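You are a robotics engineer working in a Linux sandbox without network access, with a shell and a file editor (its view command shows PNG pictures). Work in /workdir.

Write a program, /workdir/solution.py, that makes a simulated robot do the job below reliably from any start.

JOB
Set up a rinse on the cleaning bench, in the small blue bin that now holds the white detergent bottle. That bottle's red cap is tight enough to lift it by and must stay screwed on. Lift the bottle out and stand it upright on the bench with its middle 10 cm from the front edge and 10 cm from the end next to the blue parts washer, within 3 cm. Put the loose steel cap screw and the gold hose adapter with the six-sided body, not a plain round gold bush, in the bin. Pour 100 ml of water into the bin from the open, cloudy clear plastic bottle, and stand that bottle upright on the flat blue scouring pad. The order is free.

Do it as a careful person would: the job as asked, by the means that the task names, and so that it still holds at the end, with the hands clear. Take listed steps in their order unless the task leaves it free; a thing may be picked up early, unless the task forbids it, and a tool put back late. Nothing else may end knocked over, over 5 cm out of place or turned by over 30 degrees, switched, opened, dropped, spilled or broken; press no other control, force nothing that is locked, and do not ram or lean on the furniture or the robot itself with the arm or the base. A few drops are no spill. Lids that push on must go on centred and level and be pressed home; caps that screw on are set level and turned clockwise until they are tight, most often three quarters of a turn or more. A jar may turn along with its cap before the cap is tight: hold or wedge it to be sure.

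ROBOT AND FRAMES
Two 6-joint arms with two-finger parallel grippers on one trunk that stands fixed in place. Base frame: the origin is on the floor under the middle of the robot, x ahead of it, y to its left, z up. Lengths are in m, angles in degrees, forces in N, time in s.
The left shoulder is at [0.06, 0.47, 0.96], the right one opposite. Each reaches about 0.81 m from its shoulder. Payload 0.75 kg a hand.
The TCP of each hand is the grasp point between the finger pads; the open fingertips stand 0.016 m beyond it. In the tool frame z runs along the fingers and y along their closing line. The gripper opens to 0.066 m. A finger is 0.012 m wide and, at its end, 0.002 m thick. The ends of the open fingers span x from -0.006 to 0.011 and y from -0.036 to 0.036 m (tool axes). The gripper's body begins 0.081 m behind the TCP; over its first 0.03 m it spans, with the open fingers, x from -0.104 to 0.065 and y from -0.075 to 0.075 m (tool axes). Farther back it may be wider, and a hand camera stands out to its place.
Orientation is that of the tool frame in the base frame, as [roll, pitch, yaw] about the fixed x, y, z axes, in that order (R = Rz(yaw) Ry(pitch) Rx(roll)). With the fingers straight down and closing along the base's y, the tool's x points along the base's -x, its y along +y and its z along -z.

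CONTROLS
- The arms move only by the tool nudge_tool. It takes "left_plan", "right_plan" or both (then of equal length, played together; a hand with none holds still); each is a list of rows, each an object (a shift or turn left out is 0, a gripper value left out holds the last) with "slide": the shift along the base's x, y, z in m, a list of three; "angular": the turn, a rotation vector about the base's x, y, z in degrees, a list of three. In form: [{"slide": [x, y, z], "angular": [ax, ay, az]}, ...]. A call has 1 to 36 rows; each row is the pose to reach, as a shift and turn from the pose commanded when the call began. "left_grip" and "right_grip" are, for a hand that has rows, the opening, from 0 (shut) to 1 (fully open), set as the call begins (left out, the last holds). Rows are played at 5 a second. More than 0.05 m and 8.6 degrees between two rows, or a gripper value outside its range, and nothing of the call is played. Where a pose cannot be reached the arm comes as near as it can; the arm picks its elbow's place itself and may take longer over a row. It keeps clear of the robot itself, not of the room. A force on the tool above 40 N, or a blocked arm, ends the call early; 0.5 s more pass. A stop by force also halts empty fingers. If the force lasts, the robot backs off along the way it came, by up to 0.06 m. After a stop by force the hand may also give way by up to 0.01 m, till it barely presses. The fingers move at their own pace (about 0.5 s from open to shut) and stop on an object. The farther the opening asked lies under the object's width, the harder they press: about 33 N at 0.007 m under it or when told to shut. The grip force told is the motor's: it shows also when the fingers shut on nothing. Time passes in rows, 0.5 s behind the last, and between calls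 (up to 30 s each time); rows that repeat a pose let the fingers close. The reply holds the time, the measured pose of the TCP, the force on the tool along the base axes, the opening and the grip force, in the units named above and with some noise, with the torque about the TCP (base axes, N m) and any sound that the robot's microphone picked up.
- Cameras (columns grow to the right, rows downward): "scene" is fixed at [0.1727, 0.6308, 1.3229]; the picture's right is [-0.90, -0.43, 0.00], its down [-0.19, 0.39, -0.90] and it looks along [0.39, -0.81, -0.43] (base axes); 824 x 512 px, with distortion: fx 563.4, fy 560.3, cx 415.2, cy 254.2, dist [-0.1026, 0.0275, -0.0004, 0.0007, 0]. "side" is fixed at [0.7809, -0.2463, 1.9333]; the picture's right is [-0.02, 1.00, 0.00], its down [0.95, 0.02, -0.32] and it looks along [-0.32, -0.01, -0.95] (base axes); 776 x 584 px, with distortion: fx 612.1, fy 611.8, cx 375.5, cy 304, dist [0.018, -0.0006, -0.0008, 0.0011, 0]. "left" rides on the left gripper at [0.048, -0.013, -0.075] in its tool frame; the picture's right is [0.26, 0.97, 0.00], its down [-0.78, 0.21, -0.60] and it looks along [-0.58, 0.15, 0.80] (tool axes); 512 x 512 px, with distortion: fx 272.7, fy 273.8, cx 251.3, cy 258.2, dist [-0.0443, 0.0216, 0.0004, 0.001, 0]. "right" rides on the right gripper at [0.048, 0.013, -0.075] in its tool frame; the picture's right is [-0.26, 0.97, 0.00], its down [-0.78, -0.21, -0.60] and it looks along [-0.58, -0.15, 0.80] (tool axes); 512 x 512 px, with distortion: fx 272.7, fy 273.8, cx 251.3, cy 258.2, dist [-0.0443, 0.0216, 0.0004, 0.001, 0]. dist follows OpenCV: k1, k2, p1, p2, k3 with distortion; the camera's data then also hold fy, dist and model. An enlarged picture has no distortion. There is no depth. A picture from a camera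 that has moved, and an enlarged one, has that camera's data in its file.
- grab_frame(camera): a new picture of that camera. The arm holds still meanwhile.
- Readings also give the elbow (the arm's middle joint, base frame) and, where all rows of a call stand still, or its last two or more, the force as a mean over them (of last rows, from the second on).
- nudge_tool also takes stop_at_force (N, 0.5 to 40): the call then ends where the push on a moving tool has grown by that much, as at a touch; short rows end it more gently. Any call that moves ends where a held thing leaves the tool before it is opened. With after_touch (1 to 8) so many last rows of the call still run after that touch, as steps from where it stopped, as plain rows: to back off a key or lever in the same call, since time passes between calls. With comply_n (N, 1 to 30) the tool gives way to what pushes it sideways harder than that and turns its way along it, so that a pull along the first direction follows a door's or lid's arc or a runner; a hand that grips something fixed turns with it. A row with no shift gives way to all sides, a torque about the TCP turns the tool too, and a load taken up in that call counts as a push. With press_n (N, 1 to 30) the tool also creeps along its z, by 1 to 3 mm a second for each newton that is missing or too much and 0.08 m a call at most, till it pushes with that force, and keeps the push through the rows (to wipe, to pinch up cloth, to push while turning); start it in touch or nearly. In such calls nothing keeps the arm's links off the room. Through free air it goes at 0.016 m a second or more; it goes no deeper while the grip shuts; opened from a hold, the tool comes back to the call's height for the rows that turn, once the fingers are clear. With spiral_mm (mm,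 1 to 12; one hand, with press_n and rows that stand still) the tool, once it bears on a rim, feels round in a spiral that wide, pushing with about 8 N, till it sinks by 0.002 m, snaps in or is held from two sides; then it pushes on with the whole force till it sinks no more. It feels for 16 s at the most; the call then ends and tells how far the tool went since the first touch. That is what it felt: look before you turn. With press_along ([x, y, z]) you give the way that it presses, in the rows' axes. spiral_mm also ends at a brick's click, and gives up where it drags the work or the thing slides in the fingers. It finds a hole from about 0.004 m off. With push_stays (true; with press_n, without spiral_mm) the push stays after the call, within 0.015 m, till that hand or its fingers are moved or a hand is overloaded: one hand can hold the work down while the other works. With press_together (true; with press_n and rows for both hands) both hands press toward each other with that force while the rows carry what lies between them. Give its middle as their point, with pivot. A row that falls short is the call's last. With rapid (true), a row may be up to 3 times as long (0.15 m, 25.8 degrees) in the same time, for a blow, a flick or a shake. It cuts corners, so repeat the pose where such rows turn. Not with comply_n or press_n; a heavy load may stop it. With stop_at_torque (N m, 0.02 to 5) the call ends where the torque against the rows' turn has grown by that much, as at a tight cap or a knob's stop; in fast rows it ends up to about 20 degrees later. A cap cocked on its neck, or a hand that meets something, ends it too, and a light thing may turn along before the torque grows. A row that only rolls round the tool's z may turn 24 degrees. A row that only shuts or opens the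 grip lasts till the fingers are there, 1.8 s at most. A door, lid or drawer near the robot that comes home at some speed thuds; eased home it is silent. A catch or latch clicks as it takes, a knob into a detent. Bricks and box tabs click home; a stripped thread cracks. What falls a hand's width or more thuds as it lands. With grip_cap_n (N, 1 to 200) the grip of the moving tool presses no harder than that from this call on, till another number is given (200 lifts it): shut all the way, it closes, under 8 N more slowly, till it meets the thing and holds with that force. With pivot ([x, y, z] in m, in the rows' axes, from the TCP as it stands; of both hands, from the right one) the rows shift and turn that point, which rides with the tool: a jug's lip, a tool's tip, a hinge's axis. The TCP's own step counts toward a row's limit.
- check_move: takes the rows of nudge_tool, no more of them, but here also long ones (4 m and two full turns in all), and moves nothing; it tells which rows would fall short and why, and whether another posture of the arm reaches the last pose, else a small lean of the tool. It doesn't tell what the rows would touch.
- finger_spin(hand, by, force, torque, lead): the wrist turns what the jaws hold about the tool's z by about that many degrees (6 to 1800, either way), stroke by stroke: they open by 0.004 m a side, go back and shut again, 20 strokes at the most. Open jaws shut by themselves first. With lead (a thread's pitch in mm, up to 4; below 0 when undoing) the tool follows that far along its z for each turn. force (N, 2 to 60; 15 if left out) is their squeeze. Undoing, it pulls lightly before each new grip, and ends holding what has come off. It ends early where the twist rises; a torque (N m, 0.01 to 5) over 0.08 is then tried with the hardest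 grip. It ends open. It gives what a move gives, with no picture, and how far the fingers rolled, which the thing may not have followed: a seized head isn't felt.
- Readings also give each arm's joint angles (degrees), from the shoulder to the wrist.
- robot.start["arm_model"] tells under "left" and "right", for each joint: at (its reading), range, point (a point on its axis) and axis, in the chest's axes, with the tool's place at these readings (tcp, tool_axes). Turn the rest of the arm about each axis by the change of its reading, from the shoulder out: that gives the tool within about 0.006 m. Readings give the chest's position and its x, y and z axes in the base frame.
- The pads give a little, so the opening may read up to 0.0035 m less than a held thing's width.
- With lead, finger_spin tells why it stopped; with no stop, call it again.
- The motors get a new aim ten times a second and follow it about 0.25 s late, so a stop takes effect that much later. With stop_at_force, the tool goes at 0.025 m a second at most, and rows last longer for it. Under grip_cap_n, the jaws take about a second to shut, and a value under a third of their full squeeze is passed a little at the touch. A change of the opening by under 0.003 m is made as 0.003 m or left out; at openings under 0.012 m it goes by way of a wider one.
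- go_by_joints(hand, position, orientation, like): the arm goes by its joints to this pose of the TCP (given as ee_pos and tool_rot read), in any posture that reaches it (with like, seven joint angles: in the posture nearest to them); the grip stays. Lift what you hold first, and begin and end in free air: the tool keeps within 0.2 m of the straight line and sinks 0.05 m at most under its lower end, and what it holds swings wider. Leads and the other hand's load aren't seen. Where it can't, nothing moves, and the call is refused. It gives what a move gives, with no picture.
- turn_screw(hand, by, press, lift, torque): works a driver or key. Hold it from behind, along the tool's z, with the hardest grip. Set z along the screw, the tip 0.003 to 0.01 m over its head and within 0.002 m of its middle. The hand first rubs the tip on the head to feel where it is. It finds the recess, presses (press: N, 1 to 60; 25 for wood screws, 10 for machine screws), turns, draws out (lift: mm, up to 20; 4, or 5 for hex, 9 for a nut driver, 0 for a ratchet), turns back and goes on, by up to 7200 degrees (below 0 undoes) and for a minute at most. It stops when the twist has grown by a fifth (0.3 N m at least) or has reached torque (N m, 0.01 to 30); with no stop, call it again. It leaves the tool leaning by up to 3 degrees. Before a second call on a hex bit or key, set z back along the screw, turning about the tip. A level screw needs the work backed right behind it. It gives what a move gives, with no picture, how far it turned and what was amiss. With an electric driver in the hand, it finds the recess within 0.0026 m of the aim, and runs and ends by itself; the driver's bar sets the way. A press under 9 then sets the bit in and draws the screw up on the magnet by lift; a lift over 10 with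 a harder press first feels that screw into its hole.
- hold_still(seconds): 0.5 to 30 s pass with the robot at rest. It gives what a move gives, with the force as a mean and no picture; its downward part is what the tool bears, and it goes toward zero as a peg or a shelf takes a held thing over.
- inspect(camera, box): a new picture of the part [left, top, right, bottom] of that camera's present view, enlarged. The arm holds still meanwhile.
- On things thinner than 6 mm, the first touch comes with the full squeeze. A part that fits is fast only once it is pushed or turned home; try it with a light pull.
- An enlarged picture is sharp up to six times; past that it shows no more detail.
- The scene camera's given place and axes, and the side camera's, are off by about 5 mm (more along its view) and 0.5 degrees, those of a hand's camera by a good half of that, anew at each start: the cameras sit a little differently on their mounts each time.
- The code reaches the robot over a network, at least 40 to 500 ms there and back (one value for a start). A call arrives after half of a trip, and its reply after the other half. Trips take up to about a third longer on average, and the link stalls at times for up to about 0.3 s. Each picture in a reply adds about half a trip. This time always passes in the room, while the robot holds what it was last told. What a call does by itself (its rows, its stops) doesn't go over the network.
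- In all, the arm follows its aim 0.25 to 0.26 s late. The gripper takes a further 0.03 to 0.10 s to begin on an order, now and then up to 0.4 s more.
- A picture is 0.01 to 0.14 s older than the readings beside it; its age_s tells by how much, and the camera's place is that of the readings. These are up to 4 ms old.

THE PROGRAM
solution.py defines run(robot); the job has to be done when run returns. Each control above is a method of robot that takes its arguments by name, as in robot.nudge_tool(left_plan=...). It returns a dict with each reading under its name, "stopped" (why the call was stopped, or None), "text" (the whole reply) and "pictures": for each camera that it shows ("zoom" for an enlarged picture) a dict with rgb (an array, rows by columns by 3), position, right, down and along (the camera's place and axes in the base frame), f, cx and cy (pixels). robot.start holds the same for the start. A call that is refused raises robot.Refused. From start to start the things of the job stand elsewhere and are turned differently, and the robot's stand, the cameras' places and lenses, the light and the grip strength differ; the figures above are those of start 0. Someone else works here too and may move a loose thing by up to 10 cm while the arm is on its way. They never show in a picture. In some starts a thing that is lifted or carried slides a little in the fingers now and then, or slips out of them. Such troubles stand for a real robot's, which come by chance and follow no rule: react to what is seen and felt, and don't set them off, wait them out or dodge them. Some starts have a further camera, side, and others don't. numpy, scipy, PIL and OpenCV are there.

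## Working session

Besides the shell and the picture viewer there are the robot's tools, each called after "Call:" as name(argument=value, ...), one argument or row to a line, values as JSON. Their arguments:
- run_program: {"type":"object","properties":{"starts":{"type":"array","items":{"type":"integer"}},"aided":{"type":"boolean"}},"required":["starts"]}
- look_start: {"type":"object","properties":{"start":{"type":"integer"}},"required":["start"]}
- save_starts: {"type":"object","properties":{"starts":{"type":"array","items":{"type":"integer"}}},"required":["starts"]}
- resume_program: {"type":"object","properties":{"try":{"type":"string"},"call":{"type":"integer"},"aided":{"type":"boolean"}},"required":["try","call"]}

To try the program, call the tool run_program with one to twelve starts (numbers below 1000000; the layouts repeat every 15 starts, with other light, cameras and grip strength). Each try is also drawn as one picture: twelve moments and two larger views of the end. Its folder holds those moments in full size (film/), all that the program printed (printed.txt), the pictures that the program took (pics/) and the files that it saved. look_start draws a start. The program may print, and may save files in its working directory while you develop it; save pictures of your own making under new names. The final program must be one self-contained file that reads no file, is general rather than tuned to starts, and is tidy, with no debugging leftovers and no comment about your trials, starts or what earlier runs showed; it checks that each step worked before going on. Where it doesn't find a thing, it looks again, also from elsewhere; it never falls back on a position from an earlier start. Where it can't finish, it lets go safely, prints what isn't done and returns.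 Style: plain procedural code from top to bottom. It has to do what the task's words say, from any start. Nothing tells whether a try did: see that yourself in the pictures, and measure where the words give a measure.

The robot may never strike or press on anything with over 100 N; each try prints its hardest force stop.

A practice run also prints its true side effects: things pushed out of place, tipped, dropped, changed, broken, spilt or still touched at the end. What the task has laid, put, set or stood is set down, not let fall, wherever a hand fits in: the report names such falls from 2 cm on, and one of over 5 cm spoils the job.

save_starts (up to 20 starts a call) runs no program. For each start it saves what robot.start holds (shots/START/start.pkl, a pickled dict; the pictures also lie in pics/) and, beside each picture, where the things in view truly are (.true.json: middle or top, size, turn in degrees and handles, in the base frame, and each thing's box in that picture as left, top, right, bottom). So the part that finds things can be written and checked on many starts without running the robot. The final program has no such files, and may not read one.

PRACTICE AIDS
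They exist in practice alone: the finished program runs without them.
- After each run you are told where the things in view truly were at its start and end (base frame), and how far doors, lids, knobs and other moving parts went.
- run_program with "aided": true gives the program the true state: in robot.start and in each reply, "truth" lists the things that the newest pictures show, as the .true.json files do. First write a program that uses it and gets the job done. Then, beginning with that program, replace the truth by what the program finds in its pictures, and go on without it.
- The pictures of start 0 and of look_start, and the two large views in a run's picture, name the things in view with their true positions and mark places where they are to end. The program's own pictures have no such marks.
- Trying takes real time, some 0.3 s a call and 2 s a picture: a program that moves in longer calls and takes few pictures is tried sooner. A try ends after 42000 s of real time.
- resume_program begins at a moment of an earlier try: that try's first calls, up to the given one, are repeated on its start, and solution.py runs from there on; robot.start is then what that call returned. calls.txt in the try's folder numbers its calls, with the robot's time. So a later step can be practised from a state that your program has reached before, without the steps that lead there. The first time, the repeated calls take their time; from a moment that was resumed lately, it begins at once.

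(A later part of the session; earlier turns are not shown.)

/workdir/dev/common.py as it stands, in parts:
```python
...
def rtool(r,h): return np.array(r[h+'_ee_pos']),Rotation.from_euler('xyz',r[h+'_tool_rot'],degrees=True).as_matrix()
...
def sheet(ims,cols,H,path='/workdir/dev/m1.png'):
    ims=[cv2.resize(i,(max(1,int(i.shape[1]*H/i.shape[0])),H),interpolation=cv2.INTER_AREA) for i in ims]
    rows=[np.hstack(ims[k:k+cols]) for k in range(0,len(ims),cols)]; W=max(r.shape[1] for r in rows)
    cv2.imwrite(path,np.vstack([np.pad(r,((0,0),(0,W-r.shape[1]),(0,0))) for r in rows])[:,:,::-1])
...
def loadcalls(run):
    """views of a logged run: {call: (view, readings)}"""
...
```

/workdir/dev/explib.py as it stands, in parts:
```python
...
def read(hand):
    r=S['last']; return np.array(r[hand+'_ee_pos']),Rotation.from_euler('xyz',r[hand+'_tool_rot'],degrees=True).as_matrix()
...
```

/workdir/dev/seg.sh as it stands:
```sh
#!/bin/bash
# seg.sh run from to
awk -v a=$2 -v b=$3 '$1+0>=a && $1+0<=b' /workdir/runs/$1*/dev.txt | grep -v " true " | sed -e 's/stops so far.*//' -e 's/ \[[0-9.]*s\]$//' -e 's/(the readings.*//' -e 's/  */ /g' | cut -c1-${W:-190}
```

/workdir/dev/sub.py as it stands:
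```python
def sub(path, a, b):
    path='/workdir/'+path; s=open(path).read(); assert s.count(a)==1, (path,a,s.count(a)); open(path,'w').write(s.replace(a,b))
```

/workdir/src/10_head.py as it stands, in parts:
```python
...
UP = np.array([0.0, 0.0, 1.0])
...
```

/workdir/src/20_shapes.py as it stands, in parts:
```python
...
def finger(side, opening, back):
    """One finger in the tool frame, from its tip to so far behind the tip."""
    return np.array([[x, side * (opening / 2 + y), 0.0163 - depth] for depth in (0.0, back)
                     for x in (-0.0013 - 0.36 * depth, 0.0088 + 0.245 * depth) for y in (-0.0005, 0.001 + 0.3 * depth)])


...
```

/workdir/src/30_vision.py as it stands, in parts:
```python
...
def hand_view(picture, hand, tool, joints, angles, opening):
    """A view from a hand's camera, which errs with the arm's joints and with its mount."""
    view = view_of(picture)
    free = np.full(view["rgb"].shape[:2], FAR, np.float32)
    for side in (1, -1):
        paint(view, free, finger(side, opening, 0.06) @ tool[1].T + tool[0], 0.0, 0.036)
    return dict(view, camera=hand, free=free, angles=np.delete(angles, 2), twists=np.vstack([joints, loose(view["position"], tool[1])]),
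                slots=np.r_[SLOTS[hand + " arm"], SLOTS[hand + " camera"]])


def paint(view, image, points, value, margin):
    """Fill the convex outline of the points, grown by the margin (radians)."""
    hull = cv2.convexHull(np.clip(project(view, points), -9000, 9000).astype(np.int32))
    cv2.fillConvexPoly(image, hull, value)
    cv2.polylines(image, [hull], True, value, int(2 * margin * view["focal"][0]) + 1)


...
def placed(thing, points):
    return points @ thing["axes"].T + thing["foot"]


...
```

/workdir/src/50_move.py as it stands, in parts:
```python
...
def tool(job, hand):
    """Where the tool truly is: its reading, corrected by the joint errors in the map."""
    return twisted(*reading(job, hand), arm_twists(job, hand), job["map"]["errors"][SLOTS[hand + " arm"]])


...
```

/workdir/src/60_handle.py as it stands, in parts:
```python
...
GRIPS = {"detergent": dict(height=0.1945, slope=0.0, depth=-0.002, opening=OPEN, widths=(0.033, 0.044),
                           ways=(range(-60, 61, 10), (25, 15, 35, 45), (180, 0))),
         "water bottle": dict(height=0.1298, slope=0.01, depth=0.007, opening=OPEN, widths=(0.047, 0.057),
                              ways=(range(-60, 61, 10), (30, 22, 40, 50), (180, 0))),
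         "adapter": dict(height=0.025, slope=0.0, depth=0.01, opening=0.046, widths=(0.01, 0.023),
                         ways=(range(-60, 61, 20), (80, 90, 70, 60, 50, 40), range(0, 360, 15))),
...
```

View /workdir/dev/m1.png

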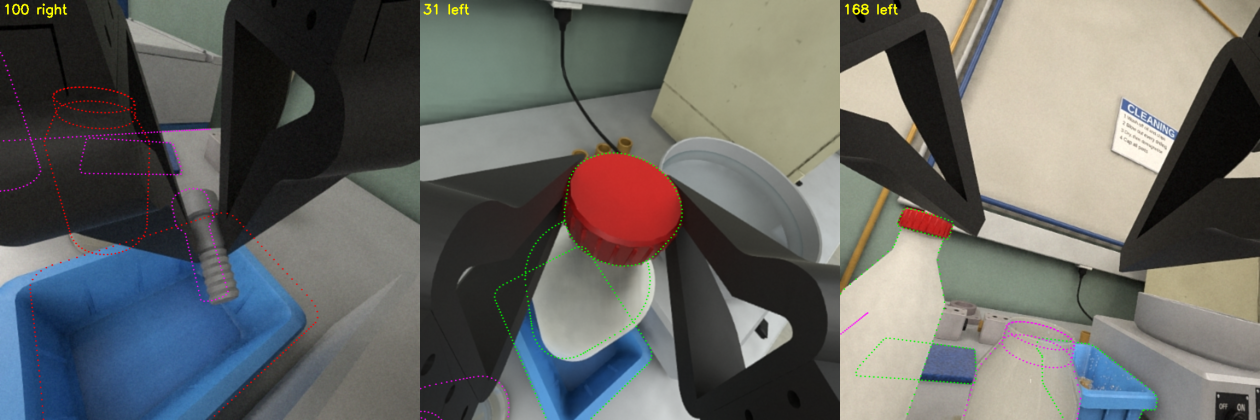

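```bash
cd /workdir; cat > dev/t_slide.py <<'E'
exec(open('/workdir/dev/common.py').read())
# top of each held thing in the tool frame, at each picture of the holding hand
for d in sorted(glob.glob('/workdir/runs/'+sys.argv[1])):
    D=pickle.load(open(d+'/calls.pkl','rb')); C=D['calls']; out=[]; r=D['start']; held={}
    marks={m[0]:m for m in D['marks']}
    for n,(name,kw,rep) in enumerate(C,1):
        if name not in('grab_frame','inspect'):
            r=rep
            for h in('left','right'):
                if h+'_grip' in kw:
                    if kw[h+'_grip']==0 and h not in held: out.append('\n  %d %s'%(n,h[0])); held[h]=1
                    elif kw[h+'_grip']>0: held.pop(h,0)
        elif name=='grab_frame' and kw['camera'] in held and n in marks:
            h=kw['camera']; _,c,things,conf,_=marks[n]; pic=rep['pictures'][h]; p,R=rtool(r,h); A=np.c_[pic['right'],pic['down'],pic['along']]
            for k in conf:
                if k in GRIPS:
                    top=placed(things[k],UP*GRIPS[k]['height']); loc=((A@c['axes'].T@(top-c['position'])+pic['position'])-p)@R
                    ax=R.T@A@c['axes'].T@things[k]['axes'][:,2]
                    if np.linalg.norm(loc)<0.03: out.append('%s%.0f,%.0f/%.0f'%(k[0],1000*loc[0],1000*loc[2],np.degrees(np.arctan2(ax[0],-ax[2]))))
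    print(d[-12:],' '.join(out))
E
python dev/t_slide.py '02[012]*' | cut -c1-150; dev/seg.sh 022_start102 45 135 | grep -E "search|shared|best_grasp|STEP|lose" | cut -c1-110 | uniq | head -24; dev/seg.sh 022_start100 50 63 | grep search
```

```text
s/020_start1 
  27 r d-1,-3/75 d-0,-3/75 d0,-3/75 d-2,-3/75 d-1,-3/75 d-1,-3/75 d-1,-3/75 
  58 r a4,9/-30 a4,8/-30 a4,8/-30 a4,8/-30 
  84 r s-2,15/11 
  116 l w11,9/-60 w2,6/-59 w1,6/-59 w2,2/-58 w-5,-1/-59 w-7,-3/-58 w1,3/-58 w6,1/-55 w2,2/-58 
  150 r w-9,5/69 w-8,5/66 w-8,5/66 w-8,6/64 w-9,5/63 w-12,6/63 w-12,6/63 w-12,6/63 w-15,7/62 w-17,6/58 
  216 l w-2,8/68 w-3,8/68 w-2,8/68 w-3,8/68 w-3,8/68 w-3,8/68 w-3,8/68
s/020_start3 
  27 r d-1,1/75 d-2,2/75 d-2,2/74 d-2,2/74 d-2,1/74 d-1,1/74 
  67 r a3,14/-29 a9,11/-30 a3,14/-30 
  97 r s7,23/-9 
  125 r w-8,11/67 w-8,11/66 w-10,11/66 w-9,11/65 w-7,12/65 w-7,12/65 w-9,12/63 w-9,12/63 w-9,10/63 w-9,12/64 w-11,12/64 
  199 l w11,8/-58 w11,7/-58 w11,7/-58 w11,7/-58 w11,7/-58 w11,7/-58
s/020_start4 
  27 l d1,-1/76 d-0,0/76 d-0,-0/76 d0,-1/76 d-0,-0/76 d-0,-0/76 d-0,-0/76 
  59 r a6,14/-49 a5,15/-49 
  88 r s1,18/-5 
  115 r 
  125 r w-8,12/65 w-7,11/66 w-8,11/66 w-6,11/66 w-6,11/66 w-6,10/65 w-9,11/65 w-9,12/65 w-10,13/66 w-10,11/64 w-9,12/64 
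  199 l w7,12/-58 w11,13/-60 w11,13/-60 w11,13/-59 w8,17/-60 w9,16/-60
s/020_start7 
  27 r d4,-5/76 d4,-4/74 d4,-3/74 d3,-4/75 d3,-5/74 d3,-5/74 d3,-5/74 
  59 r a9,9/-49 a8,11/-49 a8,9/-48 
  89 r s5,12/10 
  116 r w-2,7/67 w-3,7/67 w-3,8/67 w-1,8/67 w-1,7/67 w-1,7/67 w-3,8/65 w-3,8/65 w-4,8/66 w-2,8/65 w-3,6/65 
  196 l w13,10/-61 w14,10/-61 w14,10/-61 w14,10/-61 w15,10/-61 w16,10/-61
s/021_start0 
  30 r d-0,-0/75 d-0,-0/74 d1,-0/74 d-0,-1/74 d-0,-1/74 d-0,-1/74 
  61 r w-5,10/67 w-7,11/66 w-5,10/67 w-5,11/67 w-5,11/66 w-5,11/66 w2,11/66 w-6,10/66 w-5,11/66 w-7,16/67 w-8,13/65
/021_start12 
  29 r d1,-4/75 d-1,-4/74 d-0,-4/74 d-1,-5/74 d-1,-5/74 d-1,-5/74 
  60 r w-4,7/66 w-5,7/65 w-4,7/65 w-4,7/64 w-4,7/64 w-4,7/64 w-7,7/62 w-6,7/62 w-6,6/62 w-6,9/63 w-6,7/62
022_start100 
  28 l d-0,-6/75 d-1,-7/76 d-1,-8/76 d-0,-7/77 d-0,-7/77 d-1,-6/75 d-1,-7/75 
  63 l d0,-6/65 d-0,-6/65 d-1,-7/65 d-1,-6/65 d-0,-6/64 d-0,-6/63 
  95 r s5,11/-0 s6,10/-0 s5,9/-0 s6,9/0 s6,9/0 s5,11/1 
  145 r s3,11/-8 
  176 r 
  207 r a7,8/-20 a7,8/-20 a7,9/-20 a7,8/-20 
  233 r w-2,5/68 w-2,5/68 w-2,5/68 w-2,4/67 w-3,6/65 w-3,7/61 w-3,8/61 w-3,8/60 w-3,8/60 w-3,8/58 w-5,9/59 w-5,10/59 w-6,9/59 w-4,8/58 w-5,9/60 
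  375 l
022_start101 
  27 r d3,-6/75 d3,-6/74 d5,-5/74 d3,-6/74 d3,-6/75 d3,-6/75 
  60 r s5,9/-4 
  86 r a4,7/30 a5,7/30 a5,7/30 a6,7/30 
  113 r w-2,6/66 w-2,6/67 w-2,5/67 w-1,7/65 w-1,7/64 w-2,7/65 w-3,7/65 w-3,7/65 w-2,5/65 
  194 l w9,9/-68 w8,10/-69 w8,10/-69 w8,13/-69 w7,13/-69 w7,12/-69
022_start102 
  28 r d-1,-3/75 d-2,-3/74 d-1,-3/74 d-2,-3/74 d-2,-4/74 d-2,-4/73 
  89 r s2,11/-0 
  127 r a2,12/-20 
  155 r w-4,8/66 w-4,8/67 w-5,9/67 w-4,9/67 w-4,9/67 w-4,9/67 w-4,9/67 w-5,9/65 w-5,9/65 w-5,9/66 w-5,10/65 w-6,11/65 
  240 l w-4,4/59 w-3,2/60 w-2,3/60 w-3,3/62 w-3,3/61 w-3,3/61 w-3,2/62
022_start103 
  27 r d-3,0/76 d-3,0/75 d-2,1/75 d-3,0/75 d-3,0/75 d-3,0/75 d-3,0/75 
  61 r s10,22/-29 
  90 r a2,12/-20 a2,12/-20 a2,12/-20 a2,12/-20 
  118 r w-13,11/67 w-12,10/67 w-11,10/67 w-12,7/62 w-13,7/60 w-13,7/60 w-14,7/61 w-14,7/61 w-16,7/58 w-16,7/58 w-16,7/58 w-16,7/58 
  194 l w8,9/-68 w9,8/-68 w8,8/-68 w8,10/-68 w9,9/-67 w10,8/-68
47 attempt STEP ENDS None
62 search screw views 6 score 0.83 scr(744,-21,0|-104|t0)
77 search screw views 6 score 2.43 scr(317,-138,-0|-120|t0)
78 best_grasp right screw at [ 0.32 -0.14 0.82] room 0.045 z [ 0. 0. -1.] x [-0.39 -0.92 -0. ]
103 lose LOST screw
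104 attempt STEP ENDS None
104 best_grasp right adapter at [ 0.41 -0.1 0.82] room 0.046 z [ 0.34 0.04 -0.94] x [-0.93 -0.11 -0.34]
52 search bin views 1 score 0.38 bin(487,-70,0|2|t0)
58 search bin views 1 score 0.35 bin(489,-73,0|-178|t0)
60 search bin views 1 score 0.44 bin(489,-73,0|2|t0)
62 search bin views 1 score 0.47 bin(487,-73,0|2|t0)
```

```bash
cd /workdir; python - <<'E'
import sys; sys.path.insert(0,'dev')
from sub import sub
sub('src/30_vision.py','''        paint(view, free, finger(side, opening, 0.06) @ tool[1].T + tool[0], 0.0, 0.036)
''','''        root = np.array([[x, side * (opening / 2 + y), z] for x, y, z in itertools.product((-0.02, 0.022), (0.002, 0.042), (-0.036, -0.06))])
        for points in (finger(side, opening, 0.06), root):
            paint(view, free, points @ tool[1].T + tool[0], 0.0, 0.036)
''')
E
cat > dev/t_mask.py <<'E'
exec(open('/workdir/dev/common.py').read())
D,start,V,get=loadcalls('022_start100'); ims=[]
for n in (100,31,370,175,281,163):
    if n not in V: n=min(V,key=lambda m:abs(m-n))
    v,r,t=get(n); im=(255*(v['rgb']/255.)**0.7).astype(np.uint8)
    cs,_=cv2.findContours((v['free']==0).astype(np.uint8),cv2.RETR_LIST,cv2.CHAIN_APPROX_SIMPLE); cv2.drawContours(im,cs,-1,(255,0,0),2); ims.append(im)
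sheet(ims,3,380)
E
python dev/t_mask.py
```

```text
(no output)
```

View /workdir/dev/m1.png

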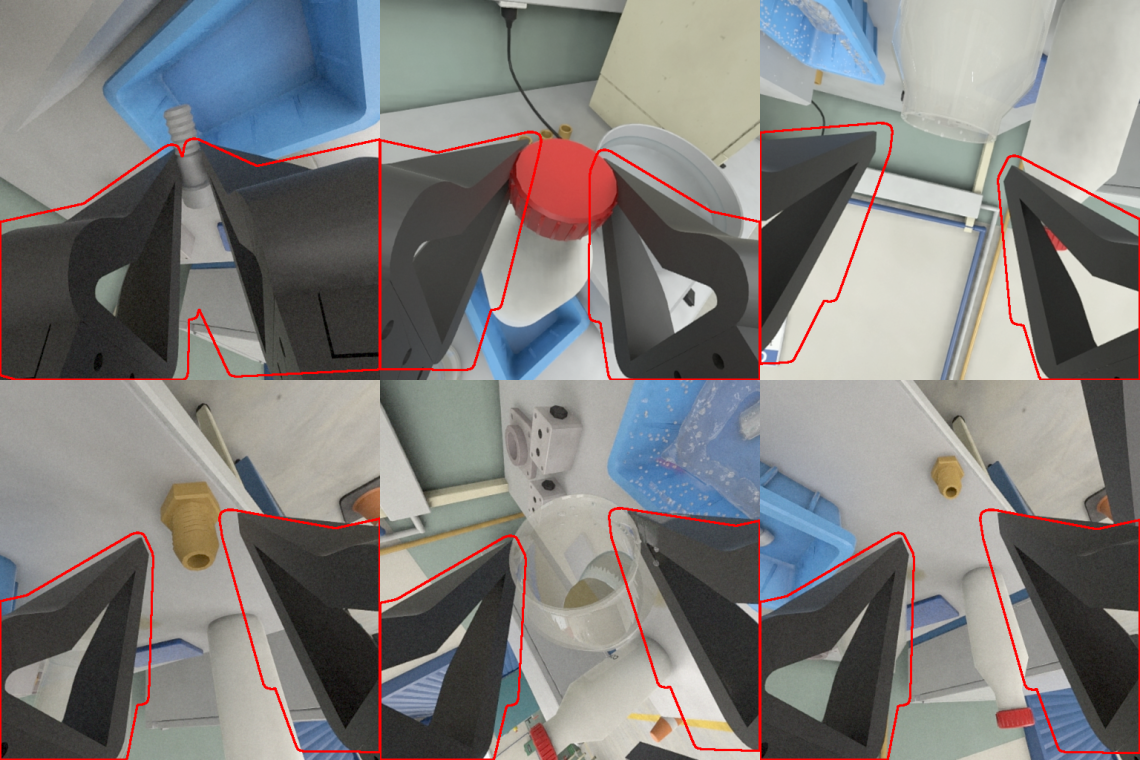

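```bash
cd /workdir; ls; wc -l src/*.py; cat src/10_head.py src/20_shapes.py
```

```text
dev
old
pics
runs
shots
solution.py
src
start0
   10 src/10_head.py
   81 src/20_shapes.py
  339 src/30_vision.py
  128 src/35_find.py
   83 src/40_arm.py
  123 src/45_room.py
  143 src/50_move.py
   99 src/55_look.py
  262 src/60_handle.py
   81 src/70_steps.py
  175 src/75_water.py
   42 src/90_run.py
 1566 total
import itertools

import cv2
import numpy as np
from scipy.spatial.transform import Rotation

UP = np.array([0.0, 0.0, 1.0])
BENCH, SLAB, BIN_FLOOR, PAD_TOP = 0.82, 0.03, 0.003, 0.009
OPEN = 0.066
FAR = 20.0


# ------------------------------------------------------------------ shapes

def turn(vector):
    return Rotation.from_rotvec(vector).as_matrix()


def yawed(degrees):
    return turn(UP * np.radians(degrees))


def heading(axes):
    return np.degrees(np.arctan2(axes[1, 0], axes[0, 0]))


def unit(vector):
    return vector / (np.linalg.norm(vector, axis=-1, keepdims=True) + 1e-12)


def ring(radius, z, sides=32):
    a = np.arange(sides) * 2 * np.pi / sides
    return np.c_[radius * np.cos(a), radius * np.sin(a), np.full(sides, z)]


def lathe(*profile, sides=32):
    return np.vstack([ring(radius, z, sides) for radius, z in profile])


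def lying(points, height):
    return points[:, [2, 0, 1]] + UP * height


def oblong(length, width, corner, *heights):
    a = (np.arange(24) + 0.5) * np.pi / 12
    x = np.sign(np.cos(a)) * (length / 2 - corner) + corner * np.cos(a)
    y = np.sign(np.sin(a)) * (width / 2 - corner) + corner * np.sin(a)
    return np.vstack([np.c_[x, y, np.full(24, z)] for z in heights])


def finger(side, opening, back):
    """One finger in the tool frame, from its tip to so far behind the tip."""
    return np.array([[x, side * (opening / 2 + y), 0.0163 - depth] for depth in (0.0, back)
                     for x in (-0.0013 - 0.36 * depth, 0.0088 + 0.245 * depth) for y in (-0.0005, 0.001 + 0.3 * depth)])


# A tint weighs the colour channels so that the inside of an outline exceeds the outside.
RED, BLUE, GOLD = (1.0, -0.5, -0.5), (-1.0, 0.0, 1.0), (1.0, 0.0, -1.0)
BLACK, PALE, BRIGHT = (-0.3, -0.3, -0.3), (0.4, 0.1, 0.0), (1.5, 1.5, 1.5)

# Each thing, from the middle of its foot: convex solids with their tints, further visible
# rings, the turn in degrees after which it looks the same (0 for round things), and the radius
# that it covers on the bench at the least.
SHAPES = {
    "detergent": dict(
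        solids=[(lathe((0.0205, 0.1905), (0.0205, 0.204), (0.0188, 0.206)), RED),
                (lathe((0.0168, 0.174), (0.0168, 0.1905)), None),
                (lathe((0.032, 0.0), (0.036, 0.005), (0.036, 0.136), (0.0168, 0.174)), None)],
        rings=[], period=0, radius=0.036),
    "water bottle": dict(
        solids=[(lathe((0.035, 0.0), (0.0386, 0.002), (0.04, 0.0062), (0.04, 0.1085), (0.0277, 0.131)), None),
                (lathe((0.0277, 0.131), (0.0277, 0.142)), None)],
        rings=[ring(0.0272, 0.142), ring(0.0277, 0.131)], period=0, radius=0.04),
    "bin": dict(
        solids=[(np.vstack([oblong(0.17, 0.125, 0.013, 0.046, 0.0575), oblong(0.1665, 0.1215, 0.013, 0.06)]), BLUE),
                (np.vstack([oblong(0.152, 0.107, 0.012, 0.046), oblong(0.133, 0.088, 0.012, 0.0)]), BLUE)],
        rings=[], period=180, radius=0.05),
    "pad": dict(solids=[(oblong(0.15, 0.1, 0.006, 0.001, 0.008), BLUE)], rings=[], period=180, radius=0.045),
    "adapter": dict(
        solids=[(lathe((0.0155, 0.0), (0.0155, 0.0103), sides=6), GOLD),
                (lathe((0.0098, 0.0103), (0.0098, 0.0295), (0.0062, 0.0375), sides=16), GOLD)],
        rings=[], period=60, radius=0.013),
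    "screw": dict(
        solids=[(lying(lathe((0.0085, -0.0228), (0.0085, -0.0112), sides=16), 0.009), BRIGHT),
                (lying(lathe((0.0054, -0.0112), (0.0051, 0.0216), sides=16), 0.008), BRIGHT)],
        rings=[], period=360, radius=0.008),
    "bench": dict(solids=[], rings=[], period=0),
    "fingers": dict(solids=[(finger(side, OPEN, 0.03), BLACK) for side in (1, -1)], rings=[], period=0),
}
BOTTLES = ("detergent", "water bottle")
TOGETHER = [{"bin", "detergent"}, {"pad", "water bottle"}]
```

```bash
cd /workdir; cat src/50_move.py src/55_look.py
```

```text
# ------------------------------------------------------------------ moving

def require(condition, trouble):
    if not condition:
        raise RuntimeError(trouble)


def place(job, kind):
    """A thing as the map has it."""
    require(kind in job["map"]["things"], f"the {kind} is not to be found")
    return job["map"]["things"][kind]


def reading(job, hand):
    return np.array(job["readings"][hand + "_ee_pos"]), Rotation.from_euler("xyz", job["readings"][hand + "_tool_rot"], degrees=True).as_matrix()


def arm_twists(job, hand, angles=None):
    return joint_twists(job["robot"].start["arm_model"][hand], job["readings"][hand + "_joint angles"] if angles is None else angles)


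def tool(job, hand):
    """Where the tool truly is: its reading, corrected by the joint errors in the map."""
    return twisted(*reading(job, hand), arm_twists(job, hand), job["map"]["errors"][SLOTS[hand + " arm"]])


def as_read(job, hand, pose):
    """What the tool reads when it is truly at the pose."""
    angles = postures(hand, pose[0][None], pose[1][None])[2][0] * np.resize([1 if hand == "right" else -1, 1], 7)
    return twisted(*pose, arm_twists(job, hand, angles), -job["map"]["errors"][SLOTS[hand + " arm"]])


def polar(hand, azimuth, reach, height, pitch):
    return np.r_[(SHOULDER[hand] + reach * level(azimuth))[:2], height], aim(azimuth, pitch)


def shifted(pose, shift):
    return pose[0] + shift, pose[1]


def note_reply(job, reply):
    """Keep the readings, and carry the held things along in the map."""
    job["readings"] = reply
    for hand, load in job["held"].items():
        point, axes = tool(job, hand)
        world = suppose(job["map"], load["kind"], point + axes @ load["foot"], axes @ load["axes"],
                        [0.004, 0.004, 2, 2], -axes @ load["foot"])
        job["map"] = hitched(world, load["kind"], arm_twists(job, hand), SLOTS[hand + " arm"])


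def holds(job, hand):
    return job["readings"][hand + "_width"] > GRIPS[job["held"][hand]["kind"]]["widths"][0]


def sag(job, hand):
    """How far a loaded hand hangs below its command."""
    return max(job["command"][hand][0][2] - reading(job, hand)[0][2], 0.01) if hand in job["held"] else 0.0


def send(job, hand, waypoints, pace):
    """Lead the hand's command through the waypoints. Returns whether nothing stopped it.

    A stretched arm goes slowly, since its friction would pass for a push.
    """
    points, axes = trace(hand, [job["command"][hand]] + waypoints, 0.003 * pace, 0.6 * pace)
    speed = np.minimum(np.clip((0.6 - stretch(hand, points, axes)) / 0.08, 0.2 / pace, 1), 1)
    row = np.ceil(np.cumsum(0.1 / speed[1:]))
    ends = 1 + np.flatnonzero(np.diff(row, append=np.inf))
    points, axes = points[ends], axes[ends]
    for first in range(0, len(points), 36):
        (start, start_axes), lead = job["command"][hand], sag(job, hand)
        poses = list(zip(points[first:first + 36], axes[first:first + 36]))
        rows = [dict(slide=(point - start).tolist(), angular=Rotation.from_matrix(turned @ start_axes.T).as_rotvec(degrees=True).tolist())
                for point, turned in poses]
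        note_reply(job, job["robot"].nudge_tool(**{hand + "_plan": rows}))
        stopped = job["readings"]["stopped"] or np.linalg.norm(reading(job, hand)[0] - poses[-1][0]) > 0.085
        job["command"][hand] = shifted(reading(job, hand), lead * UP) if stopped else poses[-1]
        require(hand not in job["held"] or holds(job, hand), f"the {hand} hand has lost its load")
        if stopped:
            return False
    return True


def move(job, hand, poses, pace=1.0):
    """Move through true poses; a loaded arm is led as much higher as it sags now."""
    return send(job, hand, [shifted(as_read(job, hand, pose), sag(job, hand) * UP) for pose in poses], pace)


def nudge(job, hand, poses, pace=0.5):
    """Move by the differences to true poses, so that the arm keeps the lead that its friction needs."""
    (point, axes), (command, command_axes) = tool(job, hand), job["command"][hand]
    return send(job, hand, [(command + pose[0] - point, pose[1] @ axes.T @ command_axes) for pose in poses], pace)


def settle(job, hand, pose, slack):
    """Nudge until the tool is within the slack (m) of the pose, and half of it in height. Returns whether it got there."""
    for tries in range(12):
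        point, axes = tool(job, hand)
        miss = (pose[0] - point) / [slack, slack, slack / 2]
        askew = Rotation.from_matrix(axes @ pose[1].T).magnitude() > 0.035
        if np.abs(miss).max() < 1 + 0.06 * tries and not askew:
            return True
        if not nudge(job, hand, [(np.where(np.abs(miss) > 0.4, pose[0], point), pose[1] if askew or not tries else axes)]):
            break
    return False


def touch_down(job, hand, pose):
    """Sink the hand to a pose at which it may touch the ground; what it falls short by is taken off its command again."""
    for gap in (0.018, 0.0):
        nudge(job, hand, [backed(pose, gap)], 0.2)
    short = tool(job, hand)[0][2] - pose[0][2]
    if short > 0.001:
        send(job, hand, [shifted(job["command"][hand], short * UP)], 0.5)


def travel(job, hand, goal, pace=1.0, ignore=()):
    """Go to a pose round the obstacles."""
    start = tool(job, hand)
    poses, room = route(job, hand, start, goal, ignore)
    require(room > min(margins(job, hand, start[0][None], start[1][None], ignore)[0], 0) - 0.004, f"the {hand} hand finds no free way")
    require(move(job, hand, poses, pace), f"the {hand} arm was stopped on its way")


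def set_fingers(job, hand, opening):
    """Open or shut the fingers where they are."""
    rows = [dict(slide=[0, 0, 0], angular=[0, 0, 0])] * 3
    note_reply(job, job["robot"].nudge_tool(**{hand + "_plan": rows, hand + "_grip": min(opening / OPEN, 1.0)}))
    if job["readings"]["stopped"]:
        job["command"][hand] = reading(job, hand)
    job["opening"][hand] = job["readings"][hand + "_width"]


def rest(job, hand):
    """Bring an empty hand out of the way, open."""
    require(hand not in job["held"], f"the {hand} hand is not free")
    pose = polar(hand, *REST[hand])
    if np.linalg.norm(tool(job, hand)[0] - pose[0]) > 0.05:
        travel(job, hand, pose)
    if job["opening"][hand] < OPEN - 0.003:
        set_fingers(job, hand, OPEN)


# ------------------------------------------------------------------ looking

# Poses of the hands: azimuth and reach from the shoulder, height and pitch.
REST = {"left": (-75, 0.27, 1.17, 70), "right": (25, 0.27, 1.17, 70)}
SURVEY = {"right": [(45, 0.36, 1.17, 65), (55, 0.45, 1.12, 70), (45, 0.45, 1.11, 80)],
          "left": [(-45, 0.32, 1.17, 60), (-48, 0.28, 1.12, 85), (-45, 0.42, 1.12, 55)]}
SIDESTEPS = [(0, 0, 0, 0), (-9, 0.05, 0, -4), (8, -0.03, 0, 0)]


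def photograph(job, camera, box=None):
    reply = job["robot"].grab_frame(camera=camera) if box is None else job["robot"].inspect(camera=camera, box=box)
    picture = reply["pictures"][camera if box is None else "zoom"]
    if camera == "scene":
        return fixed_view(picture)
    view = hand_view(picture, camera, reading(job, camera), arm_twists(job, camera),
                     job["readings"][camera + "_joint angles"], job["opening"][camera])
    now, (middles, radii) = corrected(job["map"], view), present_balls(job, OTHER[camera])
    for middle, radius in zip(middles[:ARM_BALLS], radii):
        if faces(now, middle):
            paint(now, view["free"], middle + radius * grid([-1.6] * 3, [1.6] * 3, 2), 0.0, 0.01)
    return view


def look(job, camera, view=None):
    """Take a picture, unless one is given, and bring the map up to date. Returns the things that it confirms."""
    view = job["view"] = view or photograph(job, camera)
    job["map"], confirmed, missed = track(job["map"], view, [load["kind"] for load in job["held"].values()])
    for kind in [kind for kind in missed if kind in COLOURED and camera != "scene"]:
        foot = place(job, kind)["foot"]
        trial, score = search(forget(job["map"], kind), [view], kind, foot[:2] - 0.13, foot[:2] + 0.13, foot[2])
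        if score > 0.55:
            job["map"] = trial
            confirmed.append(kind)
    load = job["held"].get(camera)
    if load and load["kind"] in confirmed:
        (point, axes), thing = tool(job, camera), place(job, load["kind"])
        load.update(foot=(thing["foot"] - point) @ axes, axes=axes.T @ thing["axes"])
    return confirmed


def lose(job, kind):
    """Take a thing off the map, so that it has to be found again."""
    job["map"] = forget(job["map"], kind)


def tour(job, hand):
    """Pictures of the bench from a hand's camera at several places, which differ from one survey to the next."""
    views = []
    for spot in np.add(SURVEY[hand], SIDESTEPS[job["surveys"] % len(SIDESTEPS)]):
        require(move(job, hand, [polar(hand, *spot)]), f"the {hand} arm was stopped on its way")
        views.append(photograph(job, hand))
    move(job, hand, [polar(hand, *REST[hand])])
    return views


def survey(job):
    """Find the things that are missing in the map, with both hands' cameras."""
    start, views = job["robot"].start, []
    for hand in ("right", "left"):
        views += tour(job, hand)
        if not job["surveys"]:
            first = reading(dict(readings=start), hand)
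            view = hand_view(start["pictures"][hand], hand, first, arm_twists(job, hand), start[hand + "_joint angles"], OPEN)
            job["map"] = fit_mount(job["map"], view, first, [seen["rgb"] for seen in views[-3:]] + [view["rgb"]])
    job["surveys"] += 1
    job["map"] = build_map(job["map"], views, job["stowed"])
    look(job, "scene")


def review(job):
    """Look the bench over again, and forget the things that are no longer where the map has them."""
    confirmed = [kind for hand in SHOULDER for view in tour(job, hand) for kind in look(job, hand, view)]
    for kind in set(job["map"]["things"]) - {"bench", *confirmed}:
        lose(job, kind)


def locate(job, kinds):
    """Survey the bench till these things, and those that the arms could knock over, are in the map."""
    for _ in SIDESTEPS:
        if not {"bench", *BOTTLES, *kinds} <= set(job["map"]["things"]):
            for hand in SHOULDER:
                rest(job, hand)
            survey(job)
    for kind in ["bench", *kinds]:
        place(job, kind)


def outlooks(job, hand, target, kind):
    """Poses from which a hand's camera looks down aslant on a spot of a thing, the best first."""
    ways = np.array(list(itertools.product(bearing(hand, target) + np.arange(-60, 61, 10), (20, 26, 32), (0.3, 0.34, 0.38, 0.42))))
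    axes = np.array([aim(yaw, slope + 20) for yaw, slope, _ in ways])
    eyes = np.array([target - aim(yaw, slope)[:, 2] * far for yaw, slope, far in ways])
    points = eyes - axes @ [0.048, 0, -0.075]
    sight = gaps(target + np.linspace(0.25, 0.9, 25)[:, None] * (eyes - target)[:, None], obstacles(job, hand, [kind])).min(1)
    room = np.minimum(margins(job, hand, points, axes), sight - 0.02)
    merit = np.minimum(room, 0.035) - 0.0001 * np.abs(ways[:, 0] - bearing(hand, target)) - 0.0006 * np.abs(ways[:, 1] - 25)
    return [(points[index], axes[index]) for index in np.argsort(-merit) if room[index] > 0.005]
```

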